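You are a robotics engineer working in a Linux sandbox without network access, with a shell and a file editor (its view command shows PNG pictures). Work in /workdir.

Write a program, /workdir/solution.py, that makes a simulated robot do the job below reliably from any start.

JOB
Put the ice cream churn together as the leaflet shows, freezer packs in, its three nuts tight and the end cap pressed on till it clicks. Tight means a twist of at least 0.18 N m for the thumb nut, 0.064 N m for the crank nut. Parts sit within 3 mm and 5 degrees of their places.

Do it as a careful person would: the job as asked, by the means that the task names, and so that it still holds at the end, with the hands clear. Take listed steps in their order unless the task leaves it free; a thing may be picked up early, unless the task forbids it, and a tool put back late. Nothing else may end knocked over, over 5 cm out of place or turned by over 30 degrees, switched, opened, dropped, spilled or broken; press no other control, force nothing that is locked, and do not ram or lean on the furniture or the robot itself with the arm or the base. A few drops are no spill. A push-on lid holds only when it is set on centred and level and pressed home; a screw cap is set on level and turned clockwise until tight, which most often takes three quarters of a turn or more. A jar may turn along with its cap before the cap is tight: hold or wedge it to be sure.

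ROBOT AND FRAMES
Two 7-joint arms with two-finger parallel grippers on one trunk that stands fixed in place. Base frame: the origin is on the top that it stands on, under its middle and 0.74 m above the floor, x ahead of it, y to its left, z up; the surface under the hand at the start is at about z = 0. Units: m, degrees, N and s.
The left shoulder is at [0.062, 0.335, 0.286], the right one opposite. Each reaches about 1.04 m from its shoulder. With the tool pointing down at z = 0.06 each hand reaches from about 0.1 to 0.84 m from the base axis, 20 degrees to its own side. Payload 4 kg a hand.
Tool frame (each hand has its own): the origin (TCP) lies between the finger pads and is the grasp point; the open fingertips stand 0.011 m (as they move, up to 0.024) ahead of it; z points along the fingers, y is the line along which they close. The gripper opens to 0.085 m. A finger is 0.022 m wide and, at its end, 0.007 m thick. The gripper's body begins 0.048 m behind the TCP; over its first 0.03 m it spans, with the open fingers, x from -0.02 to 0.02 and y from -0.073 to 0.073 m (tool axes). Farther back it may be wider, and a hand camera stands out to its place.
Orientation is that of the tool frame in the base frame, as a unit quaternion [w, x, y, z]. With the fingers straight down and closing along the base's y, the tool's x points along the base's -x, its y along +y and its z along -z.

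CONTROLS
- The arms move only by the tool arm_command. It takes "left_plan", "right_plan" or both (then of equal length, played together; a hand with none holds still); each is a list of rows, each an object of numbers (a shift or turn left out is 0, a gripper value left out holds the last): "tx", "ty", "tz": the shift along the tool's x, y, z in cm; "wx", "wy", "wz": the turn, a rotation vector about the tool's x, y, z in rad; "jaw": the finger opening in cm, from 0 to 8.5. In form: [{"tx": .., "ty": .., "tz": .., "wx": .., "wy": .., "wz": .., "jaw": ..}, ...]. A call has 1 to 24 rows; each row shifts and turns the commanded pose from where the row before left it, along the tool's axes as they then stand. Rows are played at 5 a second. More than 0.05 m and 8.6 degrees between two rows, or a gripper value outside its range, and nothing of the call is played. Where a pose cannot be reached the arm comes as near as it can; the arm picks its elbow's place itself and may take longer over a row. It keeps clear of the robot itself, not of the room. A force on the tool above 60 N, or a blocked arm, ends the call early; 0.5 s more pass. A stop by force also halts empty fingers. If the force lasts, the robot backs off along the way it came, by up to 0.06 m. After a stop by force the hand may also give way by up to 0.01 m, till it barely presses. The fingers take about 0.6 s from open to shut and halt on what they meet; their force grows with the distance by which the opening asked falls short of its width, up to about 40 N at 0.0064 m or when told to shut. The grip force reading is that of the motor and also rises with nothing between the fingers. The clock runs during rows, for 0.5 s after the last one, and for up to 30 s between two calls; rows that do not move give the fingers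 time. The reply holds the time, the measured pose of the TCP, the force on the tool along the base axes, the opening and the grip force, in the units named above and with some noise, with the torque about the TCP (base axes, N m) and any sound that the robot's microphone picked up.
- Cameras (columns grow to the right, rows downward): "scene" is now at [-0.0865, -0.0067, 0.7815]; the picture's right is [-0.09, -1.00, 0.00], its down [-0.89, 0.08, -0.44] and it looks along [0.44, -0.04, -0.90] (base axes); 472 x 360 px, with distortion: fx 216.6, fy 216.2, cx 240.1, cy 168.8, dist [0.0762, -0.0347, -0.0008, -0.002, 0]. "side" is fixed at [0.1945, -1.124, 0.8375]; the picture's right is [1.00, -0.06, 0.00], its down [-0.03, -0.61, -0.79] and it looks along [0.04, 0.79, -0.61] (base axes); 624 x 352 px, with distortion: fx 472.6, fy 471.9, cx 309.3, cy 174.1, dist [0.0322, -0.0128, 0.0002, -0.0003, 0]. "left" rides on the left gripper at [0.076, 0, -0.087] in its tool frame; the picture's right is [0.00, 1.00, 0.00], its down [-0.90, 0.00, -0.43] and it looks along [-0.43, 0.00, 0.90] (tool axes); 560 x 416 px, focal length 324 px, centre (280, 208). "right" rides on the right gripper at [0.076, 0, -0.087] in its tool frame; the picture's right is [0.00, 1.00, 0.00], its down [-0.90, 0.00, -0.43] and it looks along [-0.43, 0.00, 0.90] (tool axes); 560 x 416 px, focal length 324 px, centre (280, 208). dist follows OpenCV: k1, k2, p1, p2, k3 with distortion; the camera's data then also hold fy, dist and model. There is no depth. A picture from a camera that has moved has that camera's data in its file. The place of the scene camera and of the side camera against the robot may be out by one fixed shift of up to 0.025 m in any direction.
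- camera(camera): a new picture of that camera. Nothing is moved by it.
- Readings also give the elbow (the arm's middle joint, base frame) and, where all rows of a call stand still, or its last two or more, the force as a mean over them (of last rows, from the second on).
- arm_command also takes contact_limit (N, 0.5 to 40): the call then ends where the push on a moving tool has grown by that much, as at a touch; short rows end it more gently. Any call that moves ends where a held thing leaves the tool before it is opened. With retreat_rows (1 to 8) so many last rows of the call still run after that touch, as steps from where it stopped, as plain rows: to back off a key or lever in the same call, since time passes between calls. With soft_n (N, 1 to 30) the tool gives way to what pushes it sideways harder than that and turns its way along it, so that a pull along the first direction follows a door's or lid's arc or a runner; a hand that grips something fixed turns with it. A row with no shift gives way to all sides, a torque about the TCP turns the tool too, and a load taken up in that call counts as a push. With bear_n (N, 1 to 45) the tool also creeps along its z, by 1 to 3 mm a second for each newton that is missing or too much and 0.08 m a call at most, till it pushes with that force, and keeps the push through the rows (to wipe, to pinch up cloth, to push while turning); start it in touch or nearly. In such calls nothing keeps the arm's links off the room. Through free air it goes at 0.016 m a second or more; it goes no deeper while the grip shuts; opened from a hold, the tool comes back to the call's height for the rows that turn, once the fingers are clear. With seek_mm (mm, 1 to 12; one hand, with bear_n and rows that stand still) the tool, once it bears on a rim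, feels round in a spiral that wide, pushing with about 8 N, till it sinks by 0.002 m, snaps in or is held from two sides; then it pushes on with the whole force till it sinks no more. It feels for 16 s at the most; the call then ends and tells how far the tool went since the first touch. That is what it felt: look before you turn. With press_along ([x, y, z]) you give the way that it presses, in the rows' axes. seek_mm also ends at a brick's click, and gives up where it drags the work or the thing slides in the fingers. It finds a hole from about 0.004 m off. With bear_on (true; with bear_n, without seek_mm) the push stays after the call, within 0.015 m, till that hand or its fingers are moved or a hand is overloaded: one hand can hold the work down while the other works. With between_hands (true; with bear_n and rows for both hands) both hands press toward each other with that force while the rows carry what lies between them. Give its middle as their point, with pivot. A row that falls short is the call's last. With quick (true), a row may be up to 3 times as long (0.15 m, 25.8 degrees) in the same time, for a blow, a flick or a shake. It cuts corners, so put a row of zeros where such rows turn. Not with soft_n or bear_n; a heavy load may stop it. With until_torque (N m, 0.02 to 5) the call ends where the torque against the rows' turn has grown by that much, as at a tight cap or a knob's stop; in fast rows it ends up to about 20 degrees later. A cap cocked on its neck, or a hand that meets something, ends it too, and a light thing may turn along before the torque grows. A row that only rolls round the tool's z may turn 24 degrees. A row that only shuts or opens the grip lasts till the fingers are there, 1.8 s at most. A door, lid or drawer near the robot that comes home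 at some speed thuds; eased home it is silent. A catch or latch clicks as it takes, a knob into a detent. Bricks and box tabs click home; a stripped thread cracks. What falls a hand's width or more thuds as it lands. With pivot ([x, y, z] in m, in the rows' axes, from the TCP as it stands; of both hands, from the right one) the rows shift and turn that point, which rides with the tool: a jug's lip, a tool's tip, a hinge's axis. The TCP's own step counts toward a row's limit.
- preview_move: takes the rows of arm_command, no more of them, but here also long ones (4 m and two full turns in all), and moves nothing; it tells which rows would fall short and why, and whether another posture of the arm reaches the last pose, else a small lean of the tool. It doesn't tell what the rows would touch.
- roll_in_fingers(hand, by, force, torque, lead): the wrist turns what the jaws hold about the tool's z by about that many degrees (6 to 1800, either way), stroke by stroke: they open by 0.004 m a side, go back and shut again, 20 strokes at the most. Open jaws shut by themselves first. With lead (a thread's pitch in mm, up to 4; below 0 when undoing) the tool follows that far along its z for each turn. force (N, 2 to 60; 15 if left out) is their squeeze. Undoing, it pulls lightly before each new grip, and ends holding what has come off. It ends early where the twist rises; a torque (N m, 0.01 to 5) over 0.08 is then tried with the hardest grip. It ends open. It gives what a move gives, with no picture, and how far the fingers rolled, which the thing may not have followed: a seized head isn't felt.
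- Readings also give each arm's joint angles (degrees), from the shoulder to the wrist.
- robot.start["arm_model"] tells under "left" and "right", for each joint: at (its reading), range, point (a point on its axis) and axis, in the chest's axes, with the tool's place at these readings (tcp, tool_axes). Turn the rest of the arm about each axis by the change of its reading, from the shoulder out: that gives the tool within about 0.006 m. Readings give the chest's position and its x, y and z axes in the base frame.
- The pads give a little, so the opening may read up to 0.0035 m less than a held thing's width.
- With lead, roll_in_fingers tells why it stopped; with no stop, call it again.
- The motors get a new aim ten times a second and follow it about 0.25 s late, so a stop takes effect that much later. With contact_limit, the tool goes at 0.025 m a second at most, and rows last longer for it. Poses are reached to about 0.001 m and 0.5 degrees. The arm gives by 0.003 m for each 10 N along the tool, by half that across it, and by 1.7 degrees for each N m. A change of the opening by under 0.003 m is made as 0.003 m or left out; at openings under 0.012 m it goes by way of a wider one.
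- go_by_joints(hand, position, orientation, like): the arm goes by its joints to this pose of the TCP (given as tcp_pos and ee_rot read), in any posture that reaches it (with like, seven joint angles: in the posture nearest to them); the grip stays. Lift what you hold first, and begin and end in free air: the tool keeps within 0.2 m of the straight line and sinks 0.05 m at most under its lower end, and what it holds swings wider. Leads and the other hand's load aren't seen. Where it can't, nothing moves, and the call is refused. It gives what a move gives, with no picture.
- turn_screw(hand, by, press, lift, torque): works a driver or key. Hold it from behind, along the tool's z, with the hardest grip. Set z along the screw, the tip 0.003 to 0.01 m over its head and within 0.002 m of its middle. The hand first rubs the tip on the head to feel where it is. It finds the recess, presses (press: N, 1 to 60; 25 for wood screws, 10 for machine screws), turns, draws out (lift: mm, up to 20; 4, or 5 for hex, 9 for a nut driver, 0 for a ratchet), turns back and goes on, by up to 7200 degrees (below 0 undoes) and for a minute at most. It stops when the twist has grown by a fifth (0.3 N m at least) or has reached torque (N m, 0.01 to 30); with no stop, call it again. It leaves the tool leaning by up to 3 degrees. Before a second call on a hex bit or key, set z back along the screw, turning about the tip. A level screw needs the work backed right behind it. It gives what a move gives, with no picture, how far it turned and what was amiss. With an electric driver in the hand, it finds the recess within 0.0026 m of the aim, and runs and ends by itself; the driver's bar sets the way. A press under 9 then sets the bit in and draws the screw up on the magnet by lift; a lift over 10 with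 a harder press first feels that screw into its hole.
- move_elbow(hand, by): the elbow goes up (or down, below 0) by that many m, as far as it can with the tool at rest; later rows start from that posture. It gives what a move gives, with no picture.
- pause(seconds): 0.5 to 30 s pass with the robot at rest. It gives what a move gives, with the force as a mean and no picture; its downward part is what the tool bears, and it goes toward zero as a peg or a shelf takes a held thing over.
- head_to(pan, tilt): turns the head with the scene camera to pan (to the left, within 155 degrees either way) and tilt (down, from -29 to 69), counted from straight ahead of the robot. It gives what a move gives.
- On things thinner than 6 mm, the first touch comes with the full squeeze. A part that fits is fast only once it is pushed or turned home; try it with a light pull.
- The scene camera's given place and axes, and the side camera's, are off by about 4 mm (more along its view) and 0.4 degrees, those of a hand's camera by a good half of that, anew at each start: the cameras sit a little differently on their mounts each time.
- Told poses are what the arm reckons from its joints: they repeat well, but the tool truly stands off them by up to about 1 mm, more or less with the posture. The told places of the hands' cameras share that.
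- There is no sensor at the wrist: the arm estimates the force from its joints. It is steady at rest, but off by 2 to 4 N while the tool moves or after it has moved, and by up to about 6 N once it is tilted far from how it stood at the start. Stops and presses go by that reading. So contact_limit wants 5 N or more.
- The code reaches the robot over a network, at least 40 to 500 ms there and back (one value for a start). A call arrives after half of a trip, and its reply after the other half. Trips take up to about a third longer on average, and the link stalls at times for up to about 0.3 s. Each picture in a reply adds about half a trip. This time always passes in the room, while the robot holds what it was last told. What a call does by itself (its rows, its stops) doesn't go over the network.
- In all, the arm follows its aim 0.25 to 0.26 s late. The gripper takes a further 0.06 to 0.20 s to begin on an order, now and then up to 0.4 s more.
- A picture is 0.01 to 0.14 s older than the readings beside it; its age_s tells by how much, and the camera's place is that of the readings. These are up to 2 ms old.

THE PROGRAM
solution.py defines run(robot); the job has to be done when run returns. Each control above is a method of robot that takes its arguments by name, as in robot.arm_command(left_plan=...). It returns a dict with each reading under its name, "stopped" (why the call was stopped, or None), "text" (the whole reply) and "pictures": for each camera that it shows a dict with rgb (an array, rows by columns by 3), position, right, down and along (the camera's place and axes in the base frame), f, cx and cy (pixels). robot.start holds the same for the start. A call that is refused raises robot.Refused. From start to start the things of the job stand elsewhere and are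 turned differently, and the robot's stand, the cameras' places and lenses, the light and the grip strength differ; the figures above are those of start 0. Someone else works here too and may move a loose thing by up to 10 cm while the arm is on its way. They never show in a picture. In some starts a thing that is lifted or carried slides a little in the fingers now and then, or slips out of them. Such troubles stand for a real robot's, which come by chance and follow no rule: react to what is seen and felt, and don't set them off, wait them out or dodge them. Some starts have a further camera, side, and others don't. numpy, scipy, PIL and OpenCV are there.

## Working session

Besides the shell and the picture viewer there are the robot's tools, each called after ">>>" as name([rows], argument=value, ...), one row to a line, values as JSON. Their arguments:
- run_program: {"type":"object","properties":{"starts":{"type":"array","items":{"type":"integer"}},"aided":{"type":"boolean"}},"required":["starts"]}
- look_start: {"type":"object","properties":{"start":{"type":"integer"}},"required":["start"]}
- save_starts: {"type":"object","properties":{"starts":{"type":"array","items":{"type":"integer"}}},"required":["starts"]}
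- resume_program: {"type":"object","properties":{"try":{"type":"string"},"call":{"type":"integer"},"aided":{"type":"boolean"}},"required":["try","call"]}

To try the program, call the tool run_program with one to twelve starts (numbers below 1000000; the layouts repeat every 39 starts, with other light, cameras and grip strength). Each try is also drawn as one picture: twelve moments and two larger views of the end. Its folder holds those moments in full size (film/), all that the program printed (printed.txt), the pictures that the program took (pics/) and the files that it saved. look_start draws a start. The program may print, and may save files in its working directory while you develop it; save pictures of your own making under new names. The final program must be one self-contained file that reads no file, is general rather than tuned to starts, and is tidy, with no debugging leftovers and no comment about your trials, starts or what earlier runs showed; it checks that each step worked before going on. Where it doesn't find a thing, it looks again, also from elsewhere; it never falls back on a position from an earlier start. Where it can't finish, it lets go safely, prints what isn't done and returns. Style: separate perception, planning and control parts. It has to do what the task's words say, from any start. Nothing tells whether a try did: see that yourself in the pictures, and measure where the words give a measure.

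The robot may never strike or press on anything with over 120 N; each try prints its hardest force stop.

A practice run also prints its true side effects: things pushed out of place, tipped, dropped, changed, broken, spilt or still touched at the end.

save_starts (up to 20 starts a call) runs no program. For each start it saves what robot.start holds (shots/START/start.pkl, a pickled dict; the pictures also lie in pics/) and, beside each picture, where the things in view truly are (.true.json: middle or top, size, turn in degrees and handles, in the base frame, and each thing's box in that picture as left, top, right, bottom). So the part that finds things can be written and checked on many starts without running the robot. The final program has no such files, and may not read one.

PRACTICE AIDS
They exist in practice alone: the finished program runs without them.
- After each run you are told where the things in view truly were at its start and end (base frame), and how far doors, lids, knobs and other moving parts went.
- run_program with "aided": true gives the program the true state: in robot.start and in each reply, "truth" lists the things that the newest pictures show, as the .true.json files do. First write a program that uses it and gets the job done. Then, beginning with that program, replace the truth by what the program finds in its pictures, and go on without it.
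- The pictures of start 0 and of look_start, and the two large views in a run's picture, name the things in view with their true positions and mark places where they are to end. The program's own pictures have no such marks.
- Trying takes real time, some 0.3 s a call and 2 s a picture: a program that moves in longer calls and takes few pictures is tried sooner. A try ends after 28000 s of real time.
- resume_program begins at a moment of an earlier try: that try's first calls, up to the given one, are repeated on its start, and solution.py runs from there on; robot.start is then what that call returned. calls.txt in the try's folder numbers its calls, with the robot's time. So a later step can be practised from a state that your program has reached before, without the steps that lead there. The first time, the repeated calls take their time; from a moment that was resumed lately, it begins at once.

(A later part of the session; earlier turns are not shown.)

```bash
cd /workdir; cat src/60_grasp.py
```

```text
# ======================================================================================
# Planning: where to grip a part and how to bring it to its place
# ======================================================================================

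PITCHES = tuple(side * pitch for pitch in (0, 10, 20, 30, 38, 45, 52, 60, 75, 90, 105, 120, 128, 135,
                                           142, 150, 165, 180) for side in (1, -1))[1:-1]
STANDOFF = 0.07


@lru_cache(maxsize=None)
def grasp_pose(hold, azimuth, pitch):
    """The tool in a part's frame, set so that the pads' lowest corner is at the hold's depth.

    With a pitch beyond 90 degrees the hand comes from the part's lower end.
    """
    side, point = 1 if pitch >= 0 else -1, np.array(hold.point) * MM
    if abs(pitch) > 90:
        over = shift(*point) @ nudge(np.r_[0, 0, 0, np.pi * heading_vector(azimuth)]) @ shift(*-point)
        return over @ grasp_pose(hold, azimuth, pitch - 180 * side)
    corner = shift(-side * 11 * MM, 0, fingertip(hold.width * MM))
    aside = -side * (11 - abs(pitch) * 19 / 90) * heading_vector(azimuth + 90)
    point = point + (aside - hold.depth * UP) * MM
    return shift(*point) @ pointing(azimuth + 90, pitch) @ inverse(corner)


def squared(thing):
    """A thing's pose, with the y of a round one made level."""
    if thing.kind.turns or tilt_of(thing.pose) < 1:
        return thing.pose
    return thing.pose @ turn("z", bearing(thing.pose[2, :2]))


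def crowding(room):
    return (max(0.012 - room, 0) / 0.004) ** 2


def cheapest(options):
    return min(filter(None, options), key=lambda option: option.cost, default=None)


@dataclass
class Pick:
    """A way for an arm to grip a part that lies at a pose."""

    arm: object
    hold: Hold
    pitch: float
    part: np.ndarray
    tool: np.ndarray
    opening: float = 0.0
    cost: float = 0.0

    @property
    def in_hand(self):
        return inverse(self.tool) @ self.part

    @property
    def final(self):
        return self.hold.slant is not None and abs(self.pitch) <= self.hold.slant

    @property
    def bite(self):
        """How far the pads reach down past the point of the hold."""
        corners = [(x * 11 * MM, 0, fingertip(self.hold.width * MM)) for x in (1, -1)]
        point = apply(self.part, np.array(self.hold.point) * MM)
        return point[2] - apply(self.tool, np.array(corners))[:, 2].min()

    @property
    def standoff(self):
        return self.tool @ shift(z=-STANDOFF)


@dataclass
class Goals:
    """Poses to which a part may be brought from rise above; final if they are in the churn.

    The hand has to be free to roll by each of the rolls there. Where the fingers would meet the
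    table first, the part may be let fall by up to fall.
    """

    poses: list
    rise: float = 0.05
    final: bool = False
    rolls: tuple = (0,)
    fall: float = 0.0


@dataclass
class Transfer:
    """A pick of a thing and the pose, one of some goals, to which it brings the thing."""

    thing: Thing
    pick: Pick
    goals: Goals
    goal: np.ndarray
    cost: float


@dataclass
class Seat:
    """The place of a part on the one that carries it; heights are in mm above that place.

    The part meets the first thing at entry, is clear of the churn at clear and is let go at drop.
    yaws are the turns about z that fit, aside is how far the hand stands back to see the seat
    and twist is the torque to which a nut is tightened.
    """

    kind: Kind
    carrier: Kind
    offset: np.ndarray
    entry: float
    clear: float
    yaws: tuple = tuple(range(0, 360, 15))
    drop: float = 0.0
    aside: float = 0.0
    twist: float = 0.0
    parent: Thing = None
    arms: tuple = ()

    @property
    def pose(self):
        return self.parent.pose @ metres(self.offset)

    @property
    def fastened(self):
        return bool(self.twist) or self.kind is CAP

    @property
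    def goals(self):
        return Goals([self.pose @ shift(z=self.drop * MM) @ turn("z", yaw) for yaw in self.yaws],
                     (self.clear - self.drop) * MM, True,
                     (0, 45, -45, 90, -90) if self.twist else (0,))

    def nearest(self, pose):
        """The place of release that takes the least turn from a pose of the part."""
        goals = self.goals.poses
        if self.kind.turns:
            return max(goals, key=lambda goal: goal[:3, 0] @ pose[:3, 0])
        return make_pose(swing(pose[:3, 2], goals[0][:3, 2])[:3, :3] @ pose[:3, :3], goals[0][:3, 3])

    def place(self, pose):
        """Where a part comes to rest that is let go in about a pose."""
        return self.nearest(pose) @ shift(z=-self.drop * MM)

    def height(self, pose):
        return pose[2, 3] - self.pose[2, 3]


class Planner:
    """Chooses arms, grasps and routes in a scene."""

    GOOD = 12

    def __init__(self, scene, arms):
        self.scene, self.arms, self.failures = scene, arms, []

    def other(self, arm):
        return self.arms[arm is self.arms[0]]

    def avoid(self, arm, tool):
        """Make a pose that did not work dearer for an arm."""
        self.failures.append((arm, tool))

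    def space(self, arm, focus=None, without=(), posture=None, extra=()):
        """What surrounds an arm, with the other one parked or in a given posture."""
        other = self.other(arm)
        hulls = other.hulls(other.parking_joints if posture is None else posture)
        fixtures = [*MAST, scattered(MAST[1]), arm.hulls()[0], *hulls[:3], *extra,
                    *(scattered(hull, 40) for hull in hulls[3:])]
        things = [thing for thing in self.scene.things if thing not in without]
        return Space(self.scene, things, fixtures, focus)

    def route(self, arm, target, least=0.0):
        """A way for an arm from where it is now, with a least rise at both ends."""
        space = self.space(arm, posture=self.other(arm).joints)
        router = Router(space, arm.kinematics, arm.opening, arm.burden)
        return router.route(arm.joints, target, least)

    def headroom(self, arm, height):
        """How far an arm can go straight up toward a height over where it is."""
        router = Router(self.space(arm), arm.kinematics, arm.opening, None)
        column = router.rises(arm.joints)
        return min(column[-1][0] - column[0][0], height)

    def reach_cost(self, arm, space, poses):
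        """The cost of an arm's postures along straight moves through poses, or None."""
        postures = [arm.kinematics.solve(pose) for pose in poses]
        if any(joints is None for joints in postures) or np.ptp(postures, axis=0).max() > 60:
            return None
        room = min(space.arm_room(arm.kinematics, joints) for joints in postures)
        if room < 0.008:
            return None
        travel = abs(postures[0] - arm.joints) @ [2, 1, 0, 1, 1, 1, 0.5] / 500
        failures = sum(who is arm and gap(tool, poses[0]) < 0.015
                       and np.trace(tool[:3, :3].T @ poses[0][:3, :3]) > 2.92
                       for who, tool in self.failures)
        strain = max(map(arm.kinematics.strain, postures))
        return 2 * strain + crowding(room / 3) + travel + 7 * failures if failures < 3 else None

    def picks(self, thing, arms, final):
        """The ways to grip a thing, cheapest first; with final, only those fit for assembly."""
        part, picks = squared(thing), []
        own = apply(part, thing.kind.shape.fine)
        for arm in arms:
            space = self.space(arm, apply(part, np.array(thing.kind.holds[0].point) * MM), [thing])
            for hold in thing.kind.holds:
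                lever = part[:2, :3] @ (np.array(hold.point) * MM - thing.kind.shape.centre)
                sag = (thing.kind is PACK) * np.linalg.norm(lever) / 0.008
                is_round = not (thing.kind.turns or any(hold.point[:2]))
                for azimuth, pitch in itertools.product(hold.azimuths, PITCHES):
                    spin = (azimuth - 90) * is_round
                    spun = part @ turn("z", spin)
                    pick = Pick(arm, hold, pitch, spun, spun @ grasp_pose(hold, azimuth - spin, pitch))
                    if (pick.final or not final) and self._make_room(pick, space, own):
                        pick.cost += sag
                        picks.append(pick)
        return sorted(picks, key=lambda pick: pick.cost)

    def _make_room(self, pick, space, own):
        """Raise a pick clear of the floor and choose its opening; False if it cannot be made."""
        hold, slope = pick.hold, 180 - tilt_of(pick.tool)
        if slope > 62 or abs(pick.tool[2, 1]) > 0.45:
            return False
        cost = self.reach_cost(pick.arm, space, [pick.tool, pick.standoff, raised(pick.tool, 0.06)])
        if cost is None:
            return False
        shut, wide = (hand_solid(round(hold.width + extra)) for extra in (0, 14))
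        lift = max(1.2 * MM - min(space.floor_room(hand, pick.tool) for hand in (shut, wide)), 0)
        pick.tool = raised(pick.tool, lift)
        if pick.bite < 2 * MM:
            return False
        way = [pick.tool @ shift(z=-back) for back in (0, 0.02, 0.045, STANDOFF)]
        options = []
        for extra in (14, 8):
            opening = (hold.width + extra) * MM
            room = min(space.hand_room(pose, opening) for pose in [*way, raised(pick.tool, 0.04)])
            options.append((crowding(room) + (extra < 10), room, opening))
            if room > 0.008:
                break
        crowd, room, pick.opening = min(options)
        pick.cost = cost + crowd + min(lift / (2.5 * MM), 3) + min(abs(pick.pitch), 90) / 12 + (slope / 40) ** 2
        return room > 1.5 * MM and hand_solid(round(hold.width + 8)).distance(pick.tool, own) > 0

    def best_goal(self, arm, space, in_hand, width, goals):
        """The cheapest of the goals for a held part, as (cost, pose), or None."""
        options = []
        for index, goal in enumerate(goals.poses):
            tool = goal @ inverse(in_hand)
            if tilt_of(tool) > 115:
                cost = self.reach_cost(arm, space, [tool, raised(tool, goals.rise)])
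                if cost is not None:
                    roll = abs(arm.kinematics.solve(tool)[6]) + max(goals.rolls)
                    options.append((cost + max(roll - 160, 0) / 10, index, tool))
        best = None
        for cost, index, tool in sorted(options):
            if best and cost > best[0]:
                break
            fall = max(0.5 * MM - space.floor_room(hand_solid(round(width / MM)), tool), 0)
            if fall > goals.fall:
                continue
            tool = raised(tool, fall)
            low = min(space.hand_room(tool @ turn("z", roll), width + 7 * MM) for roll in goals.rolls)
            high = min(space.hand_room(raised(tool, up), width + 7 * MM) for up in (0.008, 0.025, 0.05))
            cost += crowding(high) / 2 + fall / MM
            if min(low, high) > 1.2 * MM and (not best or cost < best[0]):
                best = cost, raised(goals.poses[index], fall)
        return best

    def _best_transfer(self, thing, picks, goals):
        focus = apply(goals.poses[0], np.array(thing.kind.holds[0].point) * MM)
        spaces = {arm: self.space(arm, focus, [thing]) for arm in self.arms}
        best = None
        for pick in picks:
            if best and pick.cost > best.cost - 1:
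                break
            found = self.best_goal(pick.arm, spaces[pick.arm], pick.in_hand, pick.hold.width * MM,
                                   goals)
            if found and (not best or pick.cost + found[0] < best.cost):
                best = Transfer(thing, pick, goals, found[1], pick.cost + found[0])
        return best

    def finishers(self, seat):
        """The arms that could fit a part into its seat."""
        hold = seat.kind.holds[0]
        focus = apply(seat.pose, np.array(hold.point) * MM)
        grasps = [inverse(grasp_pose(hold, hold.azimuths[0], pitch))
                  for pitch in PITCHES if abs(pitch) <= hold.slant]
        spaces = {arm: self.space(arm, focus) for arm in seat.arms or self.arms}
        return tuple(arm for arm, space in spaces.items() if any(
            self.best_goal(arm, space, grasp, hold.width * MM, seat.goals) for grasp in grasps))

    def direct(self, thing, seat):
        """The best transfer of a thing straight to its seat, or None."""
        return self._best_transfer(thing, self.picks(thing, seat.arms, True), seat.goals)

    def free_spots(self, thing, givers, takers):
        """Level places with room for a thing, in easy reach of a giving and of a taking arm."""
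        scene, radius = self.scene, thing.kind.shape.radius
        points = self.space(self.arms[0], without=[thing]).points
        tree = cKDTree(points[points[:, 2] < 0.2, :2])
        spots = []
        for x, y in itertools.product(np.arange(0.13, 0.56, 0.02), np.arange(-0.7, 0.71, 0.02)):
            spot = np.array([x, y, 0])
            room = tree.query(spot[:2])[0] - radius
            if room > 0.025 and scene.on_table(spot, radius + 0.05) and scene.is_level(
                    spot, radius + 0.015):
                strain = sum(min(max(abs(np.hypot(*(spot - arm.kinematics.shoulder)[:2]) - 0.46)
                                     - 0.16, 0) for arm in arms) for arms in (givers, takers))
                cost = 40 * max(0.09 - room, 0) + 2 * np.linalg.norm(spot - thing.middle)
                cost += not scene.on_table(spot, 0.14)
                spots.append((cost + 30 * strain, spot + scene.floor(spot) * UP))
        kept = []
        for _, spot in sorted(spots, key=lambda spot: spot[0]):
            if all(np.linalg.norm(spot - other) > 0.06 for other in kept):
                kept.append(spot)
        return kept[:14]

    @staticmethod
    def goals_at(kind, spot, rest, yaws=range(0, 360, 20), fall=6 * MM):
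        """The poses of a part that rests on a spot; a round one may lie either side up."""
        rests = [rest] + [rest @ turn("z", 180)] * bool(not kind.turns and tilt_of(rest) > 1)
        poses = [centred(kind.shape, turn("z", yaw) @ rest, spot) for rest in rests for yaw in yaws]
        return Goals([set_on(kind.shape, pose, spot[2]) for pose in poses], fall=fall)

    def _afterwards(self, transfer, plan, seat):
        """What a plan gives for a thing once it has been transferred."""
        thing = transfer.thing
        before, thing.pose = thing.pose, self.scene.settle(thing.kind.shape, transfer.goal)
        onward = plan(thing, seat)
        thing.pose = before
        return onward

    def stand_up(self, thing, seat):
        """A transfer to a spot on the table from which a thing can go to its seat, or None."""
        picks = [pick for pick in self.picks(thing, self.arms, False) if abs(pick.pitch) < 65]
        if not picks or thing.kind is SHAFT:
            return None
        options = []
        for spot in self.free_spots(thing, {pick.arm for pick in picks}, seat.arms):
            transfer = self._best_transfer(thing, picks, self.goals_at(thing.kind, spot, np.eye(4)))
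            if transfer and (onward := self._afterwards(transfer, self.direct, seat)):
                transfer.cost += onward.cost
                options.append(transfer)
                if len(options) > 2 or transfer.cost < picks[0].cost + 7:
                    break
        return cheapest(options)

    def lay_down(self, thing, seat):
        """A transfer that lays a thing where it can be taken up better, or None."""
        picks = self.picks(thing, self.arms, False)
        if not picks:
            return None
        lying = abs(tilt_of(thing.pose) - 90) < 10
        rest = make_pose(squared(thing)[:3, :3], 0) if lying else ON_END
        plan = self.direct if thing.kind is SHAFT else self.stand_up
        for spot in self.free_spots(thing, {pick.arm for pick in picks}, self.arms)[:5]:
            options = [self._best_transfer(thing, picks, self.goals_at(
                thing.kind, spot, rest, (yaw, yaw + 20, yaw + 40))) for yaw in range(0, 360, 60)]
            for transfer in sorted(filter(None, options), key=lambda option: option.cost):
                if self._afterwards(transfer, plan, seat):
                    return transfer
        return None

    def _choose(self, things, seat):
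        direct = cheapest(self.direct(thing, seat) for thing in things)
        if direct and direct.cost < self.GOOD:
            return direct
        return (cheapest([direct, *(self.stand_up(thing, seat) for thing in things)])
                or cheapest(self.lay_down(thing, seat) for thing in things))

    def _has_routes(self, transfer):
        """Whether the arm can get to all ends of a transfer; one that is shut in is avoided."""
        pick, arm = transfer.pick, transfer.pick.arm
        empty = Router(self.space(arm), arm.kinematics, pick.opening, None)
        laden = Router(self.space(arm, without=[transfer.thing]), arm.kinematics,
                       pick.hold.width * MM, (transfer.thing.kind, pick.in_hand))
        goal = transfer.goal @ inverse(pick.in_hand)
        for router, tool, start in ((empty, pick.tool, pick.standoff), (laden, pick.tool, pick.tool),
                                    (laden, goal, raised(goal, transfer.goals.rise))):
            joints = arm.kinematics.solve(start)
            if joints is None or not router.climb(router.rises(joints), 0.002):
                self.avoid(arm, tool)
                return False
        return True

    def transfer(self, things, seat):
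        """The next move for one of some things: to the seat or else to a better spot; or None."""
        for _ in range(8):
            transfer = self._choose(things, seat)
            if transfer is None or self._has_routes(transfer):
                return transfer
        return None

    def spot_for_load(self, arm):
        """A pose on the table in which an arm can leave what it holds, or None."""
        load = arm.load
        thing = Thing(load.thing.kind, arm.part)
        rests = [np.eye(4)] * (thing.kind is not SHAFT) + [ON_SIDE, ON_END, ON_SIDE.T, ON_END.T]
        spots = self.free_spots(thing, [arm], [arm])[:6]
        for fall, rest, spot in itertools.product((2 * MM, 7 * MM, 20 * MM), rests, spots):
            goals = self.goals_at(thing.kind, spot, rest, fall=fall)
            if found := self.best_goal(arm, self.space(arm, spot), load.in_hand,
                                       load.hold.width * MM, goals):
                return found[1]
        return None

    def steadying(self, turner, crank):
        """How the other arm can hold the grip of a crank at a pose while one arm turns its nut."""
        holder, hold = self.other(turner), GRIP.holds[0]
        heading = bearing(crank[:3, 3] - turner.kinematics.shoulder)
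        turning = shift(*crank[:3, 3] + 0.035 * UP) @ pointing(heading)
        posture = turner.kinematics.solve(turning)
        if posture is None or turner.kinematics.solve(raised(turning, 0.065)) is None:
            return None
        hand = thinned(np.concatenate([scattered(hull, 60) for hull in hand_hulls(0.04)]), 0.015)
        swept = np.concatenate([apply(turning @ turn("z", roll), hand) for roll in range(0, 360, 12)])
        grip = crank @ metres(CRANK_PIN @ shift(z=8))
        space = self.space(holder, grip[:3, 3], self.scene.all_of(CRANK, GRIP), posture,
                           [thinned(np.r_[swept, swept + 0.03 * UP], 0.008)])
        picks = []
        for offset, slope, side in itertools.product(range(-45, 46, 15), (55, 65, 75, 85), (1, -1)):
            tool = grip @ grasp_pose(hold, offset + 90 * side, slope * side)
            pick = Pick(holder, hold, slope * side, grip, tool, (hold.width + 14) * MM)
            cost = self.reach_cost(holder, space, [tool, pick.standoff, raised(pick.standoff, 0.06)])
            room = cost is not None and min(space.hand_room(pose, pick.opening)
                                            for pose in (tool, pick.standoff))
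            if room > 0.008:
                pick.cost = cost + crowding(room / 2) + (offset / 30) ** 2
                picks.append(pick)
        return cheapest(picks)
```

```bash
cd /workdir; cat src/70_arm.py src/75_worker.py
```

```text
# ======================================================================================
# Control: moves of one arm
# ======================================================================================

class Trouble(Exception):
    """A step did not go as planned."""


class Refusal(Trouble):
    """The robot did not take a move on."""


class Failure(Exception):
    """A step went wrong in a way that another try would not mend."""


def poses_between(start, target, pace):
    """Even steps from one pose to another."""
    angle = np.degrees(np.linalg.norm(step_of(inverse(start) @ target)[3:]))
    count = int(max(gap(start, target) / pace, angle / 8)) + 1
    return [blend(start, target, (index + 1) / count) for index in range(count)]


def row_of(start, target):
    step = step_of(inverse(start) @ target) * [100, 100, 100, 1, 1, 1]
    return dict(zip(("tx", "ty", "tz", "wx", "wy", "wz"), step.tolist()))


@dataclass
class Load:
    """A thing in a hand, with its pose in the tool frame."""

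    thing: Thing
    hold: Hold
    in_hand: np.ndarray


class Arm:
    """An arm with its hand and its camera."""

    GIVE = 0.3 * MM

    def __init__(self, robot, side):
        self.robot, self.side, self.readings = robot, side, robot.start
        self.sign = 1 if side == "left" else -1
        self.kinematics = Kinematics(robot.start["arm_model"][side], robot.start["chest position"])
        self.camera = HandCamera(robot.start["pictures"][side], self.pose, self.opening)
        self.parking = shift(0.24, 0.66 * self.sign, 0.38) @ pointing(62 * self.sign)
        self.parking_joints = self.kinematics.solve(self.parking)
        self.load, self.lost, self.heard_click = None, None, False

    @property
    def pose(self):
        w, x, y, z = self.readings[self.side + "_ee_rot"]
        return make_pose(Rotation.from_quat([x, y, z, w]).as_matrix(),
                         self.readings[self.side + "_tcp_pos"])

    @property
    def joints(self):
        return np.array(self.readings[self.side + "_joint angles"])

    @property
    def opening(self):
        return self.readings[self.side + "_width"]

    @property
    def burden(self):
        return self.load and (self.load.thing.kind, self.load.in_hand)

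    @property
    def part(self):
        """The pose of the part in the hand."""
        return self.pose @ self.load.in_hand

    def hulls(self, joints=None):
        return self.kinematics.hulls(self.joints if joints is None else joints, self.opening)

    def look(self):
        reply = self.robot.camera(camera=self.side)
        self.listen(reply)
        return self.camera.view(reply["pictures"][self.side], self.opening)

    def listen(self, reply):
        self.heard_click |= any(sound in reply.get("text", "") for sound in ("snap", "click"))

    def call(self, control, **arguments):
        """Use a control of the robot and keep its readings; returns why it stopped, or None."""
        try:
            self.readings = control(**arguments)
        except self.robot.Refused as refusal:
            raise Refusal(f"the {self.side} arm refused a move: {refusal}") from refusal
        self.listen(self.readings)
        stopped = self.readings["stopped"]
        if self.load and ("left the tool" in (stopped or "")
                          or self.opening < (self.load.hold.width - 3.2) * MM):
            self.load.thing.pose = self.part
            self.lost, self.load = self.load.thing, None
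            raise Trouble(f"the {self.lost.kind.name} slipped out of the fingers")
        return stopped

    def play(self, rows, **options):
        """Play rows of any number; returns why they were stopped, or None."""
        for first in range(0, len(rows), 24):
            plan = {self.side + "_plan": rows[first:first + 24]}
            if stopped := self.call(self.robot.arm_command, **plan, **options):
                return stopped
        return None

    def _line(self, target, pace):
        """Rows for a straight move that eases into its end."""
        poses = [self.pose, *poses_between(self.pose, target, pace)]
        if gap(*poses[-2:]) > 0.012:
            poses[-1:] = [blend(*poses[-2:], share) for share in (0.6, 0.9, 1)]
        return [row_of(a, b) for a, b in zip(poses, poses[1:])]

    def glide(self, target, jaw=None):
        """Move on a straight line through free air."""
        rows = self._line(target, 0.03)
        if jaw is not None:
            rows[0]["jaw"] = jaw * 100
        if stopped := self.play(rows):
            raise Trouble(f"the {self.side} arm was stopped: {stopped}")

    def feel(self, target, pace=0.005):
        """Move gently toward a pose; returns whether something was touched."""
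        return bool(self.play(self._line(target, pace), contact_limit=7))

    def set_jaw(self, opening):
        self.play([{"jaw": float(np.clip(opening * 100, 0, 8.5))}])

    def swing_to(self, joints):
        """Move by the joints to a posture."""
        target = self.kinematics.forward(joints)[2]
        x, y, z, w = Rotation.from_matrix(target[:3, :3]).as_quat().tolist()
        stopped = self.call(self.robot.go_by_joints, hand=self.side, like=joints.tolist(),
                            position=target[:3, 3].tolist(), orientation=[w, x, y, z])
        if stopped or gap(self.pose, target) > 0.02:
            raise Trouble(f"the {self.side} arm was stopped: {stopped or 'it fell short'}")

    def press(self, force, **options):
        """Push straight down with a force, and take most of it off again."""
        down = (-self.pose[2, :3]).tolist()
        self.play([{"tz": 0}] * 10, bear_n=force, press_along=down, **options)
        self.play(self._line(raised(self.pose, 0.8 * self.GIVE * force), 0.003))

    def roll(self, degrees, torque):
        """Turn a nut between the fingers; returns the degrees and whether the torque was reached."""
        stopped = self.call(self.robot.roll_in_fingers, hand=self.side, by=degrees, force=15,
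                            torque=torque, lead=float(np.sign(degrees) * THREAD / MM))
        rolled = np.copysign(self.readings.get("fingers rolled", degrees), degrees)
        return rolled, "torque asked for" in (stopped or "")


# ======================================================================================
# Control: looking, travelling, gripping and putting down
# ======================================================================================

# Where a hand's camera stands for a survey: x, y toward the arm's own side, and the pitch.
STATIONS = ((0.23, 0.10, 15), (0.42, 0.10, 20), (0.44, 0.33, 20), (0.28, 0.30, 5),
            (0.37, 0.53, 18), (0.17, 0.55, 8))
FURTHER_STATIONS = ((0.15, 0.02, 12), (0.33, -0.02, 15), (0.50, 0.22, 15), (0.33, 0.20, 5),
                    (0.47, 0.48, 15), (0.27, 0.46, 0), (0.28, 0.68, 15), (0.08, 0.60, 5))


class Worker:
    """Both arms at the table, with what they know of it."""

    def __init__(self, robot):
        self.arms = [Arm(robot, side) for side in ("left", "right")]
        self.scene = Scene()
        self.planner = Planner(self.scene, self.arms)
        self.other = self.planner.other

    def look(self, arm):
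        view = arm.look()
        view.tint = arm.camera.tint
        view.robot = [*MAST, *arm.hulls()[:2], *self.other(arm).hulls(),
                      *hulls_of(*gripper_bodies(view)[0])]
        if arm.load:
            view.robot += hulls_of(arm.load.thing.kind.shape, view.tool @ arm.load.in_hand)
        return view

    def cross(self, arm, target, least):
        """Rise and swing over a target; returns False if that has to be planned anew."""
        route = self.planner.route(arm, target, least)
        if route is None:
            raise Trouble(f"the {arm.side} arm has no free way")
        start, stops = route
        rise = (arm.kinematics.forward(start)[2] - arm.kinematics.forward(arm.joints)[2])[2, 3]
        if rise > 0.002:
            arm.glide(raised(arm.pose, rise))
        if abs(arm.joints - start).max() > 25:
            return False
        try:
            for joints in stops:
                arm.swing_to(joints)
        except Refusal:
            return False
        return True

    def travel(self, arm, target):
        """Bring the tool to a pose in free air, over whatever is in the way."""
        if not any(self.cross(arm, target, least) for least in (0, 0.03, 0.06, 0.12)):
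            raise Trouble(f"the {arm.side} arm finds no way")
        if gap(target, arm.pose) > 0.003:
            arm.glide(target)
        if gap(target, arm.pose) > 0.01:
            raise Trouble(f"the {arm.side} arm fell short")

    def park(self, arm):
        if gap(arm.pose, arm.parking) > 0.03:
            self.travel(arm, arm.parking)

    def view_from(self, arm, x, y, pitch, height=0.46):
        """A picture with the hand's camera over a point, or None if it cannot get there."""
        axes = pointing(bearing(np.array([x, y]) - arm.kinematics.shoulder[:2]), pitch)
        target = shift(*([x, y, height] - apply(axes, arm.camera.mount[:3, 3]))) @ axes
        if self.planner.route(arm, target) is None:
            return None
        self.travel(arm, target)
        if arm.opening < 0.08 and not arm.load:
            arm.set_jaw(0.085)
        return self.look(arm)

    def survey(self, stations):
        """Pictures of the whole table from above, taken by one hand after the other."""
        views = []
        for arm in self.arms:
            self.park(self.other(arm))
            own = [view for x, y, pitch in stations[::arm.sign]
                   if (view := self.view_from(arm, x, y * arm.sign, pitch))]
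            if arm.camera.tint is None:
                arm.camera.tint = table_tint(own)
            for view in own:
                view.tint = arm.camera.tint
            views += own
        return views

    def overlook(self, arm, point):
        """Pictures of the surroundings of a point, from above and from several sides."""
        views = []
        for angle in range(0, 360, 90):
            x, y, _ = point + 0.09 * heading_vector(angle)
            if view := self.view_from(arm, x, y, 18, 0.42):
                views.append(view)
        return views

    def take_stock(self):
        """Find the table and all things on it."""
        views = self.survey(STATIONS)
        self.scene.outline_table(views)
        self.scene.stock(views)
        if any(len(self.scene.all_of(kind)) < kind.count for kind in SEARCH_ORDER):
            self.scene.stock(views + self.survey(FURTHER_STATIONS))

    def search(self, kind, arm=None, near=None):
        """Look for a missing thing: round a point if one is given, and then everywhere."""
        if arm and (views := self.overlook(arm, near)):
            thing = self.scene.find(kind, views, near, 0.25)
            if thing and thing.score >= Scene.SURE:
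                self.scene.things.append(thing)
                return
        views = []
        for stations, least in ((STATIONS, 0.6), (FURTHER_STATIONS, Scene.LIKELY)):
            views += self.survey(stations)
            thing = self.scene.find(kind, views)
            if thing and thing.score >= least:
                self.scene.things.append(thing)
                return
        raise Trouble(f"the {kind.name} is nowhere to be seen")

    def side_view(self, arm, thing):
        """A picture of a thing from another direction than the hand now sees it."""
        space = self.planner.space(arm, posture=self.other(arm).joints)
        start = arm.pose
        for angle, axis in itertools.product((25, -25, 15, -15), "xy"):
            pivot = make_pose(start[:3, :3], thing.middle)
            pose = pivot @ turn(axis, angle) @ inverse(pivot) @ raised(start, 0.03)
            path = [arm.kinematics.solve(blend(start, pose, share)) for share in (0.3, 0.6, 1)]
            if all(joints is not None for joints in path) and space.passable(
                    arm.kinematics, path, arm.opening, None, 0.012):
                arm.glide(pose)
                view = self.look(arm)
                arm.glide(start)
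                return [view]
        return []

    def inspect(self, arm, thing):
        """Measure a thing from close by; one that is not there counts as lost."""
        views, before = [self.look(arm)], thing.pose
        seen = self.scene.update(thing, views)
        plain = tilt_of(thing.pose) < 1 and self.scene.is_level(
            thing.middle, np.hypot(*thing.kind.shape.high[:2]) + 0.004)
        if not seen or not (plain or gap(before, thing.pose) < 1.5 * MM):
            seen = self.scene.update(thing, views + self.side_view(arm, thing))
        if not seen:
            self.scene.things.remove(thing)
            self.scene.ghosts.append(thing)
            arm.lost = thing
            raise Trouble(f"the {thing.kind.name} is not where it was")

    def approach(self, things, seat):
        """Bring a hand over one of some things and check it from there; returns the transfer."""
        for attempt in range(5):
            transfer = self.planner.transfer(things, seat)
            if transfer is None:
                raise Trouble(f"the {seat.kind.name} cannot be gripped where it lies")
            pick, arm, things = transfer.pick, transfer.pick.arm, [transfer.thing]
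            step = step_of(inverse(arm.pose) @ pick.standoff)
            if attempt and np.linalg.norm(step[:3]) < 0.02 and np.linalg.norm(step[3:]) < 0.6:
                return transfer
            self.park(self.other(arm))
            if abs(arm.opening - pick.opening) > 0.02:
                arm.set_jaw(pick.opening)
            with self.on_trial(arm, pick.tool):
                self.travel(arm, pick.standoff)
            self.inspect(arm, transfer.thing)
        raise Trouble(f"the {seat.kind.name} is hard to make out")

    @contextmanager
    def on_trial(self, arm, tool):
        """A pose of the tool that leads to trouble is avoided afterwards."""
        try:
            yield
        except Trouble:
            if not arm.lost:
                self.planner.avoid(arm, tool)
            raise

    def close_on(self, pick):
        """Move in from the standoff and shut the fingers; backs out if the part is not met."""
        arm = pick.arm
        arm.glide(pick.standoff, jaw=pick.opening)
        if not arm.feel(pick.tool @ shift(z=-0.015)):
            arm.feel(pick.tool, 0.003)
        if gap(arm.pose, pick.tool) < 2.5 * MM:
            arm.set_jaw(0)
            if abs(arm.opening / MM + 0.4 - pick.hold.width) < 2.5:
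                return
            arm.set_jaw(pick.opening)
        arm.glide(pick.standoff)
        raise Trouble(f"the {arm.side} hand missed its grip")

    def grip(self, thing, pick):
        arm = pick.arm
        with self.on_trial(arm, pick.tool):
            self.close_on(pick)
        in_hand = inverse(arm.pose) @ pick.part
        off_centre = apply(in_hand, np.array(pick.hold.point) * MM)[1]
        arm.load = Load(thing, pick.hold, shift(y=-off_centre) @ in_hand)
        self.scene.things.remove(thing)

    def check_load(self, arm, view):
        """Measure how a part sits in the hand; one that has swung far needs a new plan."""
        load = arm.load
        near = [thing.body for thing in self.scene.things if gap(thing.pose, view.tool) < 0.3]
        believed = view.tool @ load.in_hand
        fit = fit_in_hand(load.thing.kind, load.hold, believed, view, near)
        load.in_hand = inverse(view.tool) @ fit.pose
        if tilt_of(inverse(believed) @ fit.pose) > 20:
            raise Trouble(f"the {load.thing.kind.name} sits askew in the hand")
        return fit

    def let_go(self, arm, pose):
        """Open the fingers on a part that is then at a pose."""
        load, arm.load = arm.load, None
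        load.thing.pose = pose
        self.scene.things.append(load.thing)
        arm.set_jaw((load.hold.width + 7) * MM)

    def put_down(self, arm, goal):
        """Set the part in a hand down on the table."""
        with self.on_trial(arm, goal @ inverse(arm.load.in_hand)):
            self.travel(arm, raised(goal, 0.04) @ inverse(arm.load.in_hand))
        self.check_load(arm, self.look(arm))
        tool = goal @ inverse(arm.load.in_hand)
        if not arm.feel(raised(tool, 0.008)):
            arm.feel(raised(tool, -4 * MM), 0.002)
        if arm.pose[2, 3] - tool[2, 3] > 5 * MM:
            self.planner.avoid(arm, tool)
            raise Trouble("something is in the way on the table")
        shape = arm.load.thing.kind.shape
        top = apply(goal, shape.corners)[:, 2].max()
        self.let_go(arm, self.scene.settle(shape, goal))
        rise = self.planner.headroom(arm, top + 0.045 - arm.pose[2, 3])
        arm.glide(raised(arm.pose, max(rise, 0.05)))

    def fetch(self, things, seat):
        """Take one of some things so that it can go to a seat; returns the arm and the goal."""
        for _ in range(5):
            transfer = self.approach(things, seat)
            self.grip(transfer.thing, transfer.pick)
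            if transfer.goals.final:
                return transfer.pick.arm, transfer.goal
            self.put_down(transfer.pick.arm, transfer.goal)
            things = [transfer.thing]
        raise Trouble(f"the {seat.kind.name} could not be stood up")

    def recover(self):
        """After trouble: put down what is held, and look for what was lost."""
        for arm in self.arms:
            if arm.load:
                goal = self.planner.spot_for_load(arm)
                if goal is None:
                    raise Trouble(f"there is no room for the {arm.load.thing.kind.name}")
                self.put_down(arm, goal)
            if arm.lost:
                lost, arm.lost = arm.lost, None
                arm.feel(raised(arm.pose, self.planner.headroom(arm, 0.08)))
                self.search(lost.kind, arm, lost.middle * [1, 1, 0])
```

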